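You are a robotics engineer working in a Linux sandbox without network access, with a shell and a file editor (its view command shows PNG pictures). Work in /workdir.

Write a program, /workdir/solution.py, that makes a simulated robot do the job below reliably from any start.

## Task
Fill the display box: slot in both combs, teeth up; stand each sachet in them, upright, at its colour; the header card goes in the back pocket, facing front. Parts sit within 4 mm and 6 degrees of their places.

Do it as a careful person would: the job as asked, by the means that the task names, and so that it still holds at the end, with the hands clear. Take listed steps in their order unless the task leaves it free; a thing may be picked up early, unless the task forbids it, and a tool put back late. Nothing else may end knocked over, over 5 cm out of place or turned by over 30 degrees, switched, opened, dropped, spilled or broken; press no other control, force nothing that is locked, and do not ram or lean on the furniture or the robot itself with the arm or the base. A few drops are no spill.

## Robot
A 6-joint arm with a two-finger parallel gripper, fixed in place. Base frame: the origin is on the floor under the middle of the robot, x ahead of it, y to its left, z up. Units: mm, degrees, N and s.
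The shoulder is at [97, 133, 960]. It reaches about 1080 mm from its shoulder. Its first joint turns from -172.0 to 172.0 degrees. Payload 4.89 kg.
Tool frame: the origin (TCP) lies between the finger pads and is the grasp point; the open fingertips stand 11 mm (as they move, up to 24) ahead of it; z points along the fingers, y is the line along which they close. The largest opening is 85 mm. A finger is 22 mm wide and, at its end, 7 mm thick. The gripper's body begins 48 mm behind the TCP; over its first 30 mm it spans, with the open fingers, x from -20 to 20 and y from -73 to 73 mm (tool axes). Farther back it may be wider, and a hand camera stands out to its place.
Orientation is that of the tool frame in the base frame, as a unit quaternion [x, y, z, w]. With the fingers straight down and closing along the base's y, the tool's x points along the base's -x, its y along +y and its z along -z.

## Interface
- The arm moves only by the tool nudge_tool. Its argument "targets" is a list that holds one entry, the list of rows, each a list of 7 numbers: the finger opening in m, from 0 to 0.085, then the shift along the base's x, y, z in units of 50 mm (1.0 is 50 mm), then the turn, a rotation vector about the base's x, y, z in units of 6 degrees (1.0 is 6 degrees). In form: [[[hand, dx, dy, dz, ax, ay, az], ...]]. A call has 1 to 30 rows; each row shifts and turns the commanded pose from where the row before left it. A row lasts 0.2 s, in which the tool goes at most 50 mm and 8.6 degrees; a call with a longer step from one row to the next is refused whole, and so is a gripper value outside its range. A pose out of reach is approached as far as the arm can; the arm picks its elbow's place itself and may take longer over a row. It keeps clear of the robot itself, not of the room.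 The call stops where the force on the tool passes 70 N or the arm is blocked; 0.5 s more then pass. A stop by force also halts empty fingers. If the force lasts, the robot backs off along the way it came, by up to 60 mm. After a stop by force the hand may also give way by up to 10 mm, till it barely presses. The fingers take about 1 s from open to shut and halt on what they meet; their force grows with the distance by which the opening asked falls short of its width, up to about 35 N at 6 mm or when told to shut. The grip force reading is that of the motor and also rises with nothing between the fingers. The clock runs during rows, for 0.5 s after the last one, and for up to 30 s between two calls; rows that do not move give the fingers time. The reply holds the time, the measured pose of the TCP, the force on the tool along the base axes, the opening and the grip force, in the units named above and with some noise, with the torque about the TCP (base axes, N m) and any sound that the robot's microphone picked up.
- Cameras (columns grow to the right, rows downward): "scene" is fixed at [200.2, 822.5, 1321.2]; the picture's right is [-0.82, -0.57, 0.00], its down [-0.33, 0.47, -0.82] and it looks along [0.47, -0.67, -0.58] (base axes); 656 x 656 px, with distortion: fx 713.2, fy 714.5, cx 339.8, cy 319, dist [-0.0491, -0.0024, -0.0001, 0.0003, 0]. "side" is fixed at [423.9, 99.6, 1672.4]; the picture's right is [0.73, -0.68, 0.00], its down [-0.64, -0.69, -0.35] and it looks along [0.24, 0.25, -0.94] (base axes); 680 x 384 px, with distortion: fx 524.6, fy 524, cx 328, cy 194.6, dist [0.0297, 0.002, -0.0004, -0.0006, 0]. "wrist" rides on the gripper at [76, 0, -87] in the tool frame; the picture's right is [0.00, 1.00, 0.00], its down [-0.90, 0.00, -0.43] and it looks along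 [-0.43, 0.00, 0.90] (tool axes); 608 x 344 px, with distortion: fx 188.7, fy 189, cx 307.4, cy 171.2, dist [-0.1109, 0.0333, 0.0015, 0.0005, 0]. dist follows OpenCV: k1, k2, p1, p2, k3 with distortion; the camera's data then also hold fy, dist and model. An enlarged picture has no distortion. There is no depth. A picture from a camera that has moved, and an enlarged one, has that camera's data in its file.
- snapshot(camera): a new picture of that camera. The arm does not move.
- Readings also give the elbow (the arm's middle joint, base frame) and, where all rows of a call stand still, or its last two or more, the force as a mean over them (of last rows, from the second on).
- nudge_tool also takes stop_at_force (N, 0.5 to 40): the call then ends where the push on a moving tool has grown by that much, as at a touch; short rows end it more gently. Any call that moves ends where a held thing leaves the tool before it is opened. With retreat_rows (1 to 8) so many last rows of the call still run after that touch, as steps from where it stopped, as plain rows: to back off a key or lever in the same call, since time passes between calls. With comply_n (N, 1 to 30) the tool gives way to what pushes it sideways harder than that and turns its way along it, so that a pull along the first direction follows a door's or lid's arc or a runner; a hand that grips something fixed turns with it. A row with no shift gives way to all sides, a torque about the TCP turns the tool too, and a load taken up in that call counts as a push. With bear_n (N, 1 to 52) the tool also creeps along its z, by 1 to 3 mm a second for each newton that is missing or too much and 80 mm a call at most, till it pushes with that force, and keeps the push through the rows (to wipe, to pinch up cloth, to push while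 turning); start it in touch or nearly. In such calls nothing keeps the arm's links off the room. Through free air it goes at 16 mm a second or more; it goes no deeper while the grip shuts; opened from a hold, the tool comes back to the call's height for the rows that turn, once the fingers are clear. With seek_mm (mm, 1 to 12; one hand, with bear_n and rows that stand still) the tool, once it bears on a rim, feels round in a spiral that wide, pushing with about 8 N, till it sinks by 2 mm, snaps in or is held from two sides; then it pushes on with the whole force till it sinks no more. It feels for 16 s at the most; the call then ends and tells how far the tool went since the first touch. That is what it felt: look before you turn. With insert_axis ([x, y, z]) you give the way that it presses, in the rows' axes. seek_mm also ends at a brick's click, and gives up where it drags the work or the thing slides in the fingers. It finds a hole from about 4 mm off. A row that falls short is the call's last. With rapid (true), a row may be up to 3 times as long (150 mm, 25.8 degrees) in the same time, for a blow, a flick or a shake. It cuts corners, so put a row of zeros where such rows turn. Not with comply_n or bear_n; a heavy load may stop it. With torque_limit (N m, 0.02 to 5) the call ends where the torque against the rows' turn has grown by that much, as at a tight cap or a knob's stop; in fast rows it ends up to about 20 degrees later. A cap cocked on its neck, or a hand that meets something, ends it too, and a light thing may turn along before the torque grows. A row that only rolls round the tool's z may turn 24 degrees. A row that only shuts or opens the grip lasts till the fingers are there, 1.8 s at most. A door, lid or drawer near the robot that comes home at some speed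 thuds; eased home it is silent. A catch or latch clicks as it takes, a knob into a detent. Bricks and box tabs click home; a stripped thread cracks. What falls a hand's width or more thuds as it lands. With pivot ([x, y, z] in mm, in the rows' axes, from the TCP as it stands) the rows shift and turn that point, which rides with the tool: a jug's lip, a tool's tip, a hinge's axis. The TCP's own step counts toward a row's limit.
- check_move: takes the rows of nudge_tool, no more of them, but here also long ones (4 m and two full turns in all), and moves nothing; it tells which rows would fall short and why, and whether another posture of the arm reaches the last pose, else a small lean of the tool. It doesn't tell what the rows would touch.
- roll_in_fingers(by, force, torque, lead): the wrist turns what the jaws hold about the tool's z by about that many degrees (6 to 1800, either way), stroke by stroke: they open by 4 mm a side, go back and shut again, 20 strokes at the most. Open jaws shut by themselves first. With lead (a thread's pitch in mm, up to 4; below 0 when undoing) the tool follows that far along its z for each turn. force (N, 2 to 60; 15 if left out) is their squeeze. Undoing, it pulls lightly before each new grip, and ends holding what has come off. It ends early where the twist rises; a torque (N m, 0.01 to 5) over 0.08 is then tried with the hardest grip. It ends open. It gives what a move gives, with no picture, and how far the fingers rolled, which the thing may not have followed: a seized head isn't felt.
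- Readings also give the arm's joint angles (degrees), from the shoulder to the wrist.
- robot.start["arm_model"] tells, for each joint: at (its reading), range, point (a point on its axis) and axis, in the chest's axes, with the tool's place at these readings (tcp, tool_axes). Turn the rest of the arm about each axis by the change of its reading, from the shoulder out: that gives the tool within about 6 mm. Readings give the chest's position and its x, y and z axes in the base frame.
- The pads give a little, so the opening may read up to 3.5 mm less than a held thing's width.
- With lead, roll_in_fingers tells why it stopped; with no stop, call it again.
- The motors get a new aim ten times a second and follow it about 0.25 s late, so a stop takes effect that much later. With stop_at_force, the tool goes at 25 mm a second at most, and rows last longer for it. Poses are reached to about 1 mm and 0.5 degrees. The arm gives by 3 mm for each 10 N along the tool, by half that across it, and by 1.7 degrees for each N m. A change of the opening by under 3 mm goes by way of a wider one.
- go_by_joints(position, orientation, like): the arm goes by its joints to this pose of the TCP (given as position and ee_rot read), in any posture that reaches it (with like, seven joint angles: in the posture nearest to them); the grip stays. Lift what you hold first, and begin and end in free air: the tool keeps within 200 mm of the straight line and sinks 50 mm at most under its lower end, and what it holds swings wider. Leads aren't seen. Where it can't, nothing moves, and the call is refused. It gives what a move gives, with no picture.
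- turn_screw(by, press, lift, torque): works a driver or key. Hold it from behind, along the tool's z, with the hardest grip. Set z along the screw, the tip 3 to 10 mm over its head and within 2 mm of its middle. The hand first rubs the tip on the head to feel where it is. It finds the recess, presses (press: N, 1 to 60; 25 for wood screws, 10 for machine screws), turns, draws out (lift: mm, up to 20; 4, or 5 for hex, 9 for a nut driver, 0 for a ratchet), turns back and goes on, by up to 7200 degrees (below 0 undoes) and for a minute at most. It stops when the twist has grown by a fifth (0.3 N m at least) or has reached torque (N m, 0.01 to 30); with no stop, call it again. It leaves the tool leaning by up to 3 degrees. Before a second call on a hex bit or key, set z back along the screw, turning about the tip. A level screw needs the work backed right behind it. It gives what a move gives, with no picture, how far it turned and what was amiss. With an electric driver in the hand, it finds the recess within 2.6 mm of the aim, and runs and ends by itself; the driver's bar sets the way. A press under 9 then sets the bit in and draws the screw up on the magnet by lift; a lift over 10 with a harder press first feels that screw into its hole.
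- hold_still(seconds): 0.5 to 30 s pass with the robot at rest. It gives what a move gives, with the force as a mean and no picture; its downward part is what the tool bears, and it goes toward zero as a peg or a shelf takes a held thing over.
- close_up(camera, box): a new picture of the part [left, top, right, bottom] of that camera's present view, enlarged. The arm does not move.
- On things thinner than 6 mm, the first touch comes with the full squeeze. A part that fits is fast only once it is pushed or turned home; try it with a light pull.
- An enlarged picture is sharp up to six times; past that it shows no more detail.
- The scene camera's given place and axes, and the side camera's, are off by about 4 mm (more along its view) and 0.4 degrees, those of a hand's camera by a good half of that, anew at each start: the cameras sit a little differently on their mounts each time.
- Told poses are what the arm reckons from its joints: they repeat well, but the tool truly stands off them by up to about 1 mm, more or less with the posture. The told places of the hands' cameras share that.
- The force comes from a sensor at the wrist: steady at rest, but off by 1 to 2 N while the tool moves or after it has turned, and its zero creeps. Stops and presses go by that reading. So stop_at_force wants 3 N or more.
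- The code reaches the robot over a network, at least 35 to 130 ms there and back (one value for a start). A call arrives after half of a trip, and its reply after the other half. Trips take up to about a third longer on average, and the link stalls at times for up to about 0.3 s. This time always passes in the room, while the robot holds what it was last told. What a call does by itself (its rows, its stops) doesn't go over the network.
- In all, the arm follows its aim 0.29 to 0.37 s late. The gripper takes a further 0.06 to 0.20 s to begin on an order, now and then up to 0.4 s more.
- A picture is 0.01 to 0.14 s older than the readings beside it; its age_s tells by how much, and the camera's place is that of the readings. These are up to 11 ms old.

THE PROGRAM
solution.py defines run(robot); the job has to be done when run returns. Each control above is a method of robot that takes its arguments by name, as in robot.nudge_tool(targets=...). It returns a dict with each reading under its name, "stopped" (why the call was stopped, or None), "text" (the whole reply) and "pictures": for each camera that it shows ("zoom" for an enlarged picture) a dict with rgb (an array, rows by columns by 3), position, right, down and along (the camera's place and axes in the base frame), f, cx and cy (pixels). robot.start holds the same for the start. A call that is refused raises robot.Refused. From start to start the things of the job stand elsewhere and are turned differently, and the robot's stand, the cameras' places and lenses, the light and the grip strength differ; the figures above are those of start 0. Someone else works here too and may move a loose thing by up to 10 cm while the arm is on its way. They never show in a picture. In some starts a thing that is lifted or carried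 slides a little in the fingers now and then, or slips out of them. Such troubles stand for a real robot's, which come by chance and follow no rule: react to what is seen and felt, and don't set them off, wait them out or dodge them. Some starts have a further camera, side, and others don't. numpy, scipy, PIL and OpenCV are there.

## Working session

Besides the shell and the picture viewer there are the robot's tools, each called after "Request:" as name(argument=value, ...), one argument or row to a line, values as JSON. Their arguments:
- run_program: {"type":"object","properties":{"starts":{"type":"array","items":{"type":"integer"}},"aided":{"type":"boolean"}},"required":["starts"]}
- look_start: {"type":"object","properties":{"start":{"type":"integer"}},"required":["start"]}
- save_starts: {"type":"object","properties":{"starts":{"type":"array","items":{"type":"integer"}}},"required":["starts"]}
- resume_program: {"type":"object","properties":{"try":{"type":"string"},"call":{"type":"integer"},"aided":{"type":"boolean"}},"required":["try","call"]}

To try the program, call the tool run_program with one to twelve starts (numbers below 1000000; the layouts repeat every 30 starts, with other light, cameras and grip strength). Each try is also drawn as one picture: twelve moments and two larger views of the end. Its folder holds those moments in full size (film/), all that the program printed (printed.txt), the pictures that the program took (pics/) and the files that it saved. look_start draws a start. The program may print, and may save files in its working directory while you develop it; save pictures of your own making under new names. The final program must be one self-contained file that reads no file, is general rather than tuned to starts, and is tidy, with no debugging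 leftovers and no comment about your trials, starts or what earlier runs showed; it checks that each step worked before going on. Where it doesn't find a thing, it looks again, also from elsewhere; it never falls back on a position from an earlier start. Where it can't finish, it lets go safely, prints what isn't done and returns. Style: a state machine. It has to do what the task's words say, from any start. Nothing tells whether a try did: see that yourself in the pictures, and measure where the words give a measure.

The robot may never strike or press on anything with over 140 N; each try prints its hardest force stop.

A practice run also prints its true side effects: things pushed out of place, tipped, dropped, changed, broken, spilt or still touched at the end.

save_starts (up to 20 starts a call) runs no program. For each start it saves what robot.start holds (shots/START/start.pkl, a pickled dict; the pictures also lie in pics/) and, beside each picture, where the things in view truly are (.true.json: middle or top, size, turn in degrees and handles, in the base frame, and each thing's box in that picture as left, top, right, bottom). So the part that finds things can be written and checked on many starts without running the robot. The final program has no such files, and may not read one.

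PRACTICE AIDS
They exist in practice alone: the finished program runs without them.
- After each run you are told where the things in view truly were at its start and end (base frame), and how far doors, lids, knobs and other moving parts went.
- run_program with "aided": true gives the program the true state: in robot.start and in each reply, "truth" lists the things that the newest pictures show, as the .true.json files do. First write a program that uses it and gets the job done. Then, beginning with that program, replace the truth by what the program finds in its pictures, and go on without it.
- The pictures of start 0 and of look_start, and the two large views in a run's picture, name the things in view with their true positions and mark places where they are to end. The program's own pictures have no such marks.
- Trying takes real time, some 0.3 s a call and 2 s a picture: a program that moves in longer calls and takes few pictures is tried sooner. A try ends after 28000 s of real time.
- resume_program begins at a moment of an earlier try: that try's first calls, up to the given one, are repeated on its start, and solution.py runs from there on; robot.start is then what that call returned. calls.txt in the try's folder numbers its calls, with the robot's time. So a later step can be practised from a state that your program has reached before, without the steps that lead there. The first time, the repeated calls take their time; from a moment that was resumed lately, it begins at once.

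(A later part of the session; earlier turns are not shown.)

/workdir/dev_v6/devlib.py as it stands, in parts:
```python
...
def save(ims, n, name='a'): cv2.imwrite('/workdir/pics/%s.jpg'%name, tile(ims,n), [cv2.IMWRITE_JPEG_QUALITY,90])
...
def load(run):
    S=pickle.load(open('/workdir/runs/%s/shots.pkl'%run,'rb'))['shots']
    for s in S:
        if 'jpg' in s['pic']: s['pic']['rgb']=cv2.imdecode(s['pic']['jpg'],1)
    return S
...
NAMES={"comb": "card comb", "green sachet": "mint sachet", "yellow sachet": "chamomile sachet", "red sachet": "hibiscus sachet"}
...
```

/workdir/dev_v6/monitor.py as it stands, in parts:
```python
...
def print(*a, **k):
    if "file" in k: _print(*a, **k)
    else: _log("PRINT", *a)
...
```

View /workdir/pics/a.jpg

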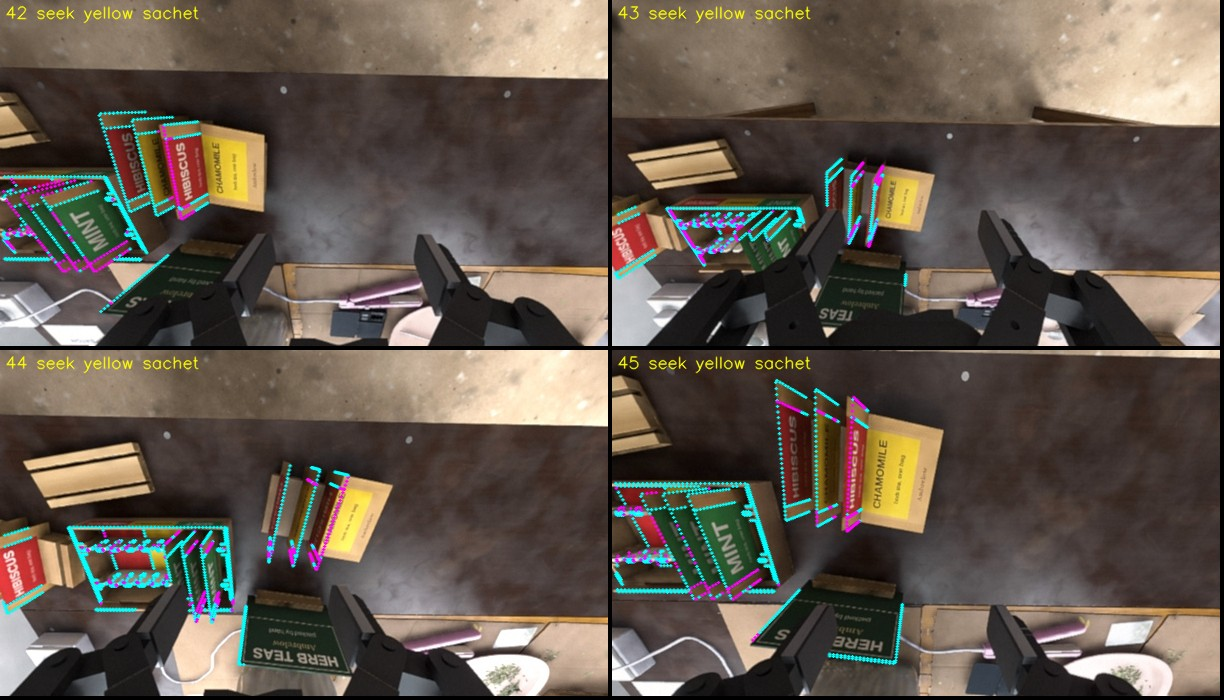

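```bash
cd /workdir/dev; cat devlib.py | head -60; grep -n "shot" ../runs/028_start145/log.txt | tail -22 | tr '\n' ';'; cat cases.py t41.py rep2.py
```

```text
import pickle, glob, sys, time, os
D=os.path.dirname(os.path.abspath(__file__))
for f in sorted(glob.glob(D+'/p[0-9]_*.py')): exec(compile(open(f).read(), f, 'exec'))
np.set_printoptions(precision=2, suppress=True, linewidth=170)
def tile(ims, n):
    h=max(i.shape[0] for i in ims)+4; w=max(i.shape[1] for i in ims)+4
    o=np.zeros(((len(ims)+n-1)//n*h,n*w,3),np.uint8)
    for k,i in enumerate(ims): o[k//n*h:k//n*h+i.shape[0],k%n*w:k%n*w+i.shape[1]]=i
    return o
def save(ims, n, name='a'): cv2.imwrite('/workdir/pics/%s.jpg'%name, tile(ims,n), [cv2.IMWRITE_JPEG_QUALITY,90])
def tool_of(s):
    T=pose(*s['p']); T[:3,:3]=Rotation.from_quat(s['q']).as_matrix(); return T
def view_of(s, mount):
    if s.get('cam','wrist')!='wrist': return View(s['pic'])
    return View(s['pic'], mount, Body('hand', hand_shape(s.get('w',85)), tool_of(s)))
def draw(view, bodies, others=(), sc=1.5, text='', gamma=0.7):
    im=(255*(view.rgb[...,::-1]/255)**gamma).astype(np.uint8); im=cv2.resize(im,None,fx=sc,fy=sc,interpolation=cv2.INTER_CUBIC)
    for t in [t for b in bodies for t in traces_of(b,[view],[*bodies,*others])]:
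        o,s=t.nearest_edges(1.5)
        for p,oo,ss in zip(t.pixels,o,s):
            cv2.circle(im,tuple(np.round(((p+0.5)*sc-0.5)*8).astype(int)),8,(255,255,0) if abs(oo)<1 and ss>0.35 else (255,0,255),-1,cv2.LINE_AA,3)
    cv2.putText(im,text,(5,18),0,0.55,(0,255,255),1,cv2.LINE_AA)
    return im
def bodies_of(truth):
    out=[]
    for t in truth:
        n=t['name']
        if 'yaw' not in t: continue
        sh={'display box':BOX,'card comb':COMB,'header card':CARD}.get(n); yaw=t['yaw']; col=None
        if n.endswith(' sachet'): sh=SACHET; col={'mint':'green','chamomile':'yellow','hibiscus':'red'}[n.split()[0]]
        if sh is None: continue
        z=720 if n.endswith(('rack','box')) else t['centre'][2]-sh.size[2]/2
        out.append(Body(n,sh,pose(*t['centre'][:2],z,0,0,yaw),col))
    return out
def load(run):
    S=pickle.load(open('/workdir/runs/%s/shots.pkl'%run,'rb'))['shots']
    for s in S:
        if 'jpg' in s['pic']: s['pic']['rgb']=cv2.imdecode(s['pic']['jpg'],1)
    return S
def believed(s):
    out=[]
    for n,c,p,h in s['bodies']:
        sh={'display box':BOX,'comb':COMB,'header card':CARD}.get(n,SACHET); b=Body(n,sh,p.copy(),c); b.h=h; out.append(b)
    return out
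NAMES={"comb": "card comb", "green sachet": "mint sachet", "yellow sachet": "chamomile sachet", "red sachet": "hibiscus sachet"}
def true_of(b,truth):
    c=transform(b.pose,b.shape.size*(0,0,.5)); T=[t for t in truth if t['name']==NAMES.get(b.name,b.name) and 'yaw' in t]
    if not T: return np.full(3,np.nan),np.nan,np.nan
    t=min(T,key=lambda t:norm(t['centre']-c))
    return (c-t['centre'])@pose(rz=heading(b.pose))[:3,:3], wrapped(heading(b.pose)-t['yaw'],180), t['tilt']
LAST=[0]; _fe=fit_edges
def fit_edges(*a): LAST[0]=_fe(*a); return LAST[0]
def runs(n): return sorted((r[14:] for r in glob.glob('/workdir/runs/%s_start*'%n)),key=lambda r:int(r.split('start')[1]))
516:    #199 shot 56 f 453;521:    #201 shot 57 f 382;537:    #209 shot 58 f 372;545:    #211 shot 59 f 374;555:    #213 shot 60 f 378;571:    #220 shot 61 f 450;576:    #222 shot 62 f 378;592:    #230 shot 63 f 375;600:    #232 shot 64 f 376;616:    #239 shot 65 f 447;621:    #241 shot 66 f 380;637:    #249 shot 67 f 377;646:    #251 shot 68 f 606;649:    #253 shot 69 f 312;665:    #260 shot 70 f 365;670:    #262 shot 71 f 335;689:    #272 shot 72 f 609;696:    #274 shot 73 f 210;700:    #276 shot 74 f 448;703:    #278 shot 75 f 452;715:    #279 shot 76 f 633;716:    #280 shot 77 f 189;from devlib import *
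import ast,re
def cases(n):
    out=[]
    for run in runs(n):
        S=load(run); L=open('/workdir/runs/%s/log.txt'%run).read().split('\n'); falls=[]; shot=0; seen=[]
        for l in L:
            m=re.search(r'shot (\d+)',l)
            if m: shot=int(m.group(1))
            if l.startswith('FALLEN'): falls.append((shot,ast.literal_eval(l[7:])))
        for i,s in enumerate(S):
            if 'seek' in s:
                colour,centre,found=s['seek']; T={}
                for q in S[i-3:i+1]:
                    for t in q['truth']:
                        if t['name'].endswith(' sachet') and 'yaw' in t and (t['tilt']>6 or min(abs(t['centre'][2]-764),abs(t['centre'][2]-776))>1): T[t['name'],tuple(np.round(np.array(t['centre'])/4))]=t
                out.append(dict(run=run,i=i,colour=colour,centre=centre,shots=S[i-3:i+1],box=S[i-5:i-3],truth=list(T.values())))
    return out
if __name__=='__main__':
    C=cases(sys.argv[1]); pickle.dump(C,open('/workdir/cases%s.pkl'%sys.argv[1],'wb'))
    for k,c in enumerate(C): print(k,c['run'],c['i'],c['colour'],c['centre'][:2].round(),[(t['name'][:4],[int(x) for x in t['centre']],t['tilt'],int(t['foot_top_z'][1]-t['foot_top_z'][0])) for t in c['truth']])
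from devlib import *
C=pickle.load(open('/workdir/cases027.pkl','rb')); F=pickle.load(open('/workdir/found027.pkl','rb'))
def origin(c):
    S=load(c['run']); i=max(j for j in range(c['i']) if S[j]['tag'].startswith('approach')); a=[b for b in believed(S[i]) if b.colour==c['colour'] and b.h is None]; n=believed(c['shots'][-1])
    return max(a,key=lambda b:min(norm(b.pose[:3,3]-x.pose[:3,3]) for x in n)).pose
def one(k):
    c=C[k]; b=Body('s',SACHET,F[k],c['colour']); t=time.time(); r=choose_pinch(b,origin(c),believed(c['shots'][-1]))
    return '%2d lean %2.0f tilt %3.0f top %.0f '%(k,lean_of(b.pose),np.degrees(np.arccos(b.pose[2,2])),b.corners()[:,2].max())+('-' if r is None else '%s tool tilt %.0f/%.0f open %.0f'%(r[0][:3,3].round(),np.degrees(np.arccos(-(b.pose@r[0])[2,2])),np.degrees(np.arccos(-(r[2]@r[0])[2,2])),r[1]))+' %.0fs'%(time.time()-t)
from multiprocessing import Pool
with Pool(2) as P: print('\n'.join(P.map(one,[k for k in range(len(C)) if k not in (2,12,13,28,30,32)])))
import sys,re,glob,ast
for run in sorted(glob.glob('/workdir/runs/%s_start*'%sys.argv[1]),key=lambda r:int(r.split('start')[1])):
    if len(sys.argv)>2 and run.split('start')[1] not in sys.argv[2:]: continue
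    L=open(run+'/log.txt').read().split('\n'); print(run[14:]); st=''; seen=[]; last=None; shot=0
    for i,l in enumerate(L):
        m=re.search(r'shot (\d+)',l)
        if m: shot=int(m.group(1))
        if l.startswith('STATE'): st=l[6:].split()[0]
        o=None
        if l.startswith('FALLEN'):
            t=ast.literal_eval(l[7:])
            if any(max(abs(a-b) for a,b in zip(t['centre'],c))<6 for c in seen): continue
            seen.append(t['centre']); o='FALLEN %s %s yaw %s tilt %s z %s'%(t['name'][:4],[int(c) for c in t['centre']],t.get('yaw'),t.get('tilt'),t['foot_top_z'])
        elif l.startswith(('PRINT','Traceback','TRUE')) and 'dropped at' not in l and 'carry: the held' not in l: o=st+' :: '+l.replace('PRINT ','')[:135]
        if o and o!=last: print('  ',i+1,'s%d'%shot,o)
        if o: last=o
```

```bash
cd /workdir/dev; cat p4_find.py
```

```text
# ---------------------------------------------------------------- finding by colour
# A pattern lists (colour, weight, points): where a thing shows that colour, and, with a
# weight below zero, where round it the colour has to end.

FAIR_FIT, SURE_FIT = 0.6, 0.8


def ramp(values, zero, one):
    return np.clip((values - zero) / (one - zero), 0, 1)


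def colour_maps(rgb):
    """How well each pixel fits each of the colours that the things have."""
    hue, saturation, value = cv2.split(cv2.cvtColor(cv2.GaussianBlur(rgb, (0, 0), 0.8) / 255, cv2.COLOR_RGB2HSV))
    hue = wrapped(hue - 60) + 60
    maps = {
        "green": ramp(hue, 59, 80) * ramp(hue, 190, 170) * ramp(saturation, 0.12, 0.25),
        "yellow": ramp(hue, 22, 30) * ramp(hue, 76, 64) * ramp(saturation + hue / 70, 1.22, 1.36),
        "red": ramp(hue, -30, -15) * ramp(hue, 21, 11) * ramp(saturation, 0.42, 0.58),
        "white": ramp(saturation, 0.28, 0.15) * ramp(value, 0.4, 0.7),
    }
    maps["print"] = np.maximum.reduce([maps[colour] for colour in COLOURS])
    return maps


def box_pattern(stripes):
    ys = MIDDLE_Y + np.linspace(-1, 1, 5) * (STRIPE_HALF_Y - 7)
    xs = np.linspace(-1, 1, 3) * (STRIPE / 2 - 6)
    pattern = [(colour, 1 / 3, grid(k * STRIPE + xs, ys, FLOOR)) for k, colour in enumerate(stripes, -1)]
    ring = np.r_[grid(np.array([-1, 1]) * (1.5 * STRIPE + 7), ys, FLOOR),
                 grid(np.linspace(-80, 80, 6), MIDDLE_Y + np.array([-1, 1]) * (STRIPE_HALF_Y + 8), FLOOR)]
    return pattern + [("print", -0.7, ring)]


def comb_pattern():
    teeth, top = (np.arange(SLOTS + 1) - SLOTS / 2) * PITCH, COMB_SIZE[2]
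    beyond = grid(np.array([-1, 1]) * (teeth[-1] + PITCH), 0, top)
    return [("white", 1.0, grid(teeth, 0, top)), ("white", -0.8, grid(teeth, (-11, 11), top)),
            ("white", -0.2, grid(teeth[1:] - PITCH / 2, 0, top)), ("white", -0.2, beyond)]


def sheet_pattern(colour, half_length, top, depths):
    """An upright sheet whose colour reaches its upper edge, and is bare of print at two depths under it."""
    xs = np.linspace(-1, 1, 7) * (half_length - depths[0])
    upper, lower = top - np.array(depths)
    beyond = grid(np.array([-1, 1]) * (half_length + 6), 0, (upper, lower))
    return [(colour, 0.65, grid(xs, 0, upper)), (colour, 0.35, grid(xs, 0, lower)),
            (colour, -0.6, grid(xs, 0, top + 9)), (colour, -0.4, beyond)]


def pattern_of(body):
    if body.shape is BOX:
        return box_pattern(body.colour)
    if body.shape is COMB:
        return comb_pattern()
    if body.shape is CARD:
        return sheet_pattern("green", CARD_SIZE[0] / 2, CARD_SIZE[2], (12, 48))
    return sheet_pattern(body.colour, LABEL_HALF, SACHET_SIZE[2], (6, 36))


def colour_at(views, colour, points):
    """The mean over the views of a colour at an array of points; zero where no view shows one."""
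    total, count = np.zeros((2, *points.shape[:-1]), np.float32)
    for view in views:
        pixels = view.project(points)
        valid = view.sample(view.uncovered, pixels)
        total += valid * view.sample(view.colours[colour], pixels)
        count += valid
    return total / np.maximum(count, 1.0)


def candidates(pattern, views, centre, radius, yaws, cell=2.0, count=1):
    """The best (score, pose) of a pattern that stands level with the centre, within radius of it."""
    half = int(radius / cell)
    margin = int(max(np.linalg.norm(points[:, :2], axis=1).max() for _, _, points in pattern) / cell) + 2
    steps = np.arange(-half - margin, half + margin + 1) * cell
    plane = (grid(steps, steps, 0) + centre).reshape(len(steps), len(steps), 3)
    layers = {(colour, z): None for colour, _, points in pattern for z in points[:, 2]}
    layers = {(colour, z): colour_at(views, colour, plane + z * Z) for colour, z in layers}
    size = 2 * half + 1
    best, best_yaw = np.full((2, size, size), -1.0, np.float32)
    for yaw in yaws:
        score = np.zeros((size, size), np.float32)
        for colour, weight, points in pattern:
            cells = np.round(transform(pose(rz=yaw), points)[:, :2] / cell).astype(int) + margin
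            score += weight / len(points) * sum(layers[colour, z][i:i + size, j:j + size]
                                                for (i, j), z in zip(cells, points[:, 2]))
        best_yaw[score > best] = yaw
        best = np.maximum(best, score)
    peaks = np.argwhere((best == cv2.dilate(best, np.ones((9, 9)))) & (best > 0.1))
    peaks = sorted(peaks, key=lambda peak: -best[tuple(peak)])[:count]
    return [(float(best[i, j]), pose(*plane[i + margin, j + margin], 0, 0, best_yaw[i, j])) for i, j in peaks]


def colour_match(body, views, others):
    """The share of the body's visible coloured points that show their colour."""
    matches = []
    for view, (colour, weight, points) in itertools.product(views, pattern_of(body)):
        points = transform(body.pose, points)
        points = points[view.shows(points, [other for other in others if other is not body])]
        if weight > 0 and len(points):
            matches.extend(view.sample(view.colours[colour], view.project(points)[None])[0])
    return float(np.mean(matches)) if matches else 0.0


def measure(body, views, others, slack=4.0):
    """Refit a body that stands within slack of where it is believed; return how well it fits, zero if it is not there."""
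    believed = body.pose
    turn = np.degrees(slack / (body.shape.size[0] / 2))
    search = (slack, slack, 0, 0, 0, turn)
    if body.shape is BOX:
        agreement = fit_edges(body, views, others, [search], np.array([slack, slack, 1, 0, 0, turn]) / 8)
        there = agreement > 0.62
    elif body.shape is COMB:
        agreement = fit_edges(body, views, others, [search], (slack, slack, 1.0, 0.7, 0.2, turn))
        there = agreement > 0.5
    else:
        searches = [(slack, slack + 4, 0, 5, 0, turn), (1.5, 1.5, 1.5, 3, 0, 0.8)]
        agreement = fit_edges(body, views, others, searches, (slack, slack + 4, 1.0, 3.0, 0.2, turn))
        there = agreement > 0.4 and colour_match(body, views, others) > 0.2
    if not there:
        body.pose = believed
    return agreement * there


def locate(part, views, others):
    """Measure a part from where it is believed and, unless that is a sure fit, from spots round there."""
    believed, fits = part.pose, []
    for shift in ((0, 0), *itertools.product((-6, 6), (-8, 0, 8))):
        part.pose = believed @ pose(*shift)
        fits.append((measure(part, views, others, 5.0), part.pose))
        if fits[-1][0] > SURE_FIT:
            break
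    agreement, best = max(fits, key=lambda fit: fit[0])
    part.pose = best if agreement else believed
    return agreement


def stripe_orders():
    return [COLOURS[k:] + COLOURS[:k] for k in range(len(COLOURS))]


def box_candidates(views, centre, radius, heights, cell, count=1):
    """Boxes whose floor stripes would explain the views, the likeliest first."""
    found = [(score, Body("display box", BOX, matrix, stripes))
             for stripes, height in itertools.product(stripe_orders(), heights)
             for score, matrix in candidates(box_pattern(stripes), views, np.r_[centre[:2], height], radius,
                                             np.arange(0, 360, 1.25 * cell), cell, count)]
    return [box for score, box in sorted(found, key=lambda entry: -entry[0]) if score > 0.45]


def face_box(box, views):
    """The box fitted to its edges, either way round, or None if neither way fits."""
    about_stripes = pose(0, MIDDLE_Y, 0, rz=180) @ pose(0, -MIDDLE_Y, 0)
    options = [box, Body(box.name, BOX, box.pose @ about_stripes, box.colour[::-1])]
    searches = [(8, 8, 0, 0, 0, 4), (3, 3, 14, 0, 0, 0), (3, 3, 2, 0, 0, 1)]
    agreements = [np.mean([fit_edges(option, [view], [], searches, (8, 8, 10, 0, 0, 4)) for view in views])
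                  for option in options]
    return options[np.argmax(agreements)] if max(agreements) > 0.5 else None


def face_card(card, views, others):
    """Turn the card's frame so that its print faces -y; return whether a face was seen well enough."""
    lettering = grid(np.linspace(-55, 55, 56), 0, np.linspace(0.45, 0.9, 25) * CARD_SIZE[2])
    points, vote = transform(card.pose, lettering), 0.0
    for view in views:
        eye = transform(inverse(card.pose), view.pose[:3, 3]) - lettering.mean(axis=0)
        seen = view.shows(points, [other for other in others if other is not card])
        if abs(eye[1]) > 0.25 * norm(eye) and seen.mean() > 0.7:
            shade = np.log(view.sample(view.rgb, view.project(points).reshape(56, 25, 2)).mean(axis=2) + 10)
            detail = (shade - cv2.GaussianBlur(shade, (0, 0), 3)).ravel()[seen].std()
            vote += -eye[1] / norm(eye) * np.clip(np.log(detail / 0.09), -1, 1)
    if vote < 0:
        card.pose = card.pose @ pose(rz=180)
    return abs(vote) > 0.1


def overlaps(part, others):
    length, _, height = part.shape.size
    points = transform(part.pose, grid(np.linspace(-0.4, 0.4, 15) * length, 0, (RACK_TOP, height - 10)))
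    return any(body.distance(points) < 6 for body in others)


def find_standing(shape, colour, wanted, views, centre, radius, others):
    """Up to so many parts of one sort that stand in racks and are not among the others, the surest first."""
    name = {COMB: "comb", CARD: "header card"}.get(shape, f"{colour} sachet")
    pattern, fitted = pattern_of(Body(name, shape, None, colour)), {}
    for score, matrix in candidates(pattern, views, centre, radius, np.arange(0, 180, 3), count=wanted + 6):
        part = Body(name, shape, matrix, colour)
        if score > 0.3 and not overlaps(part, others):
            agreement = measure(part, views, [*others, *fitted], 14.0 if shape is CARD else 8.0)
            if agreement > 0.5 and (shape is not CARD or face_card(part, views, others)):
                fitted[part] = agreement + colour_match(part, views, others)
    found = []
    for part in sorted(fitted, key=fitted.get, reverse=True):
        if not overlaps(part, [*others, *found]):
            found.append(part)
    return found[:wanted]
```

```bash
cd /workdir/dev; cat > t42.py <<'E'
from devlib import *
S=load('028_start145'); ims=[]
for i in (61,65,73,77):
    im=S[i]['pic']['rgb'][...,::-1]; ims.append(cv2.resize(im,(760,430),interpolation=cv2.INTER_CUBIC))
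save(ims,2)
for t in S[77]['truth']+S[76]['truth']:
    if 'rack' in t['name'] or t['name'] not in NAMES.values(): print({k:v for k,v in t.items() if k!='box'})
E
python3 t42.py | cut -c1-220
```

```text
{'name': 'display box', 'centre': [731.0, 441.0, 748.0], 'size': [214.0, 134.0, 57.0], 'yaw': -44.0, 'tilt': 0, 'foot_top_z': [720.0, 777.0]}
{'name': 'header card', 'centre': [773.0, 485.0, 791.0], 'size': [150.0, 3.0, 135.0], 'yaw': -44.0, 'tilt': 0, 'foot_top_z': [724.0, 859.0]}
{'name': 'comb rack', 'centre': [701.0, 292.0, 728.0], 'size': [62.0, 150.0, 16.0], 'yaw': 54.0, 'tilt': 0, 'foot_top_z': [720.0, 736.0]}
{'name': 'sachet rack', 'centre': [874.0, 288.0, 734.0], 'size': [119.0, 80.0, 28.0], 'yaw': -60.0, 'tilt': 0, 'foot_top_z': [720.0, 748.0]}
{'name': 'crimping iron plug', 'centre': [1064.0, 421.0, 764.0], 'size': [34.0, 36.0, 41.0], 'yaw': -135.0, 'tilt': 0, 'foot_top_z': [743.0, 784.0]}
{'name': 'display box', 'centre': [731.0, 441.0, 748.0], 'size': [214.0, 134.0, 57.0], 'yaw': -44.0, 'tilt': 0, 'foot_top_z': [720.0, 777.0]}
{'name': 'header card', 'centre': [773.0, 485.0, 791.0], 'size': [150.0, 3.0, 135.0], 'yaw': -44.0, 'tilt': 0, 'foot_top_z': [724.0, 859.0]}
{'name': 'comb rack', 'centre': [701.0, 292.0, 728.0], 'size': [62.0, 150.0, 16.0], 'yaw': 54.0, 'tilt': 0, 'foot_top_z': [720.0, 736.0]}
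{'name': 'sachet rack', 'centre': [874.0, 288.0, 734.0], 'size': [119.0, 80.0, 28.0], 'yaw': -60.0, 'tilt': 0, 'foot_top_z': [720.0, 748.0]}
{'name': 'crimping iron plug', 'centre': [1064.0, 421.0, 764.0], 'size': [34.0, 36.0, 41.0], 'yaw': -135.0, 'tilt': 0, 'foot_top_z': [743.0, 784.0]}
```

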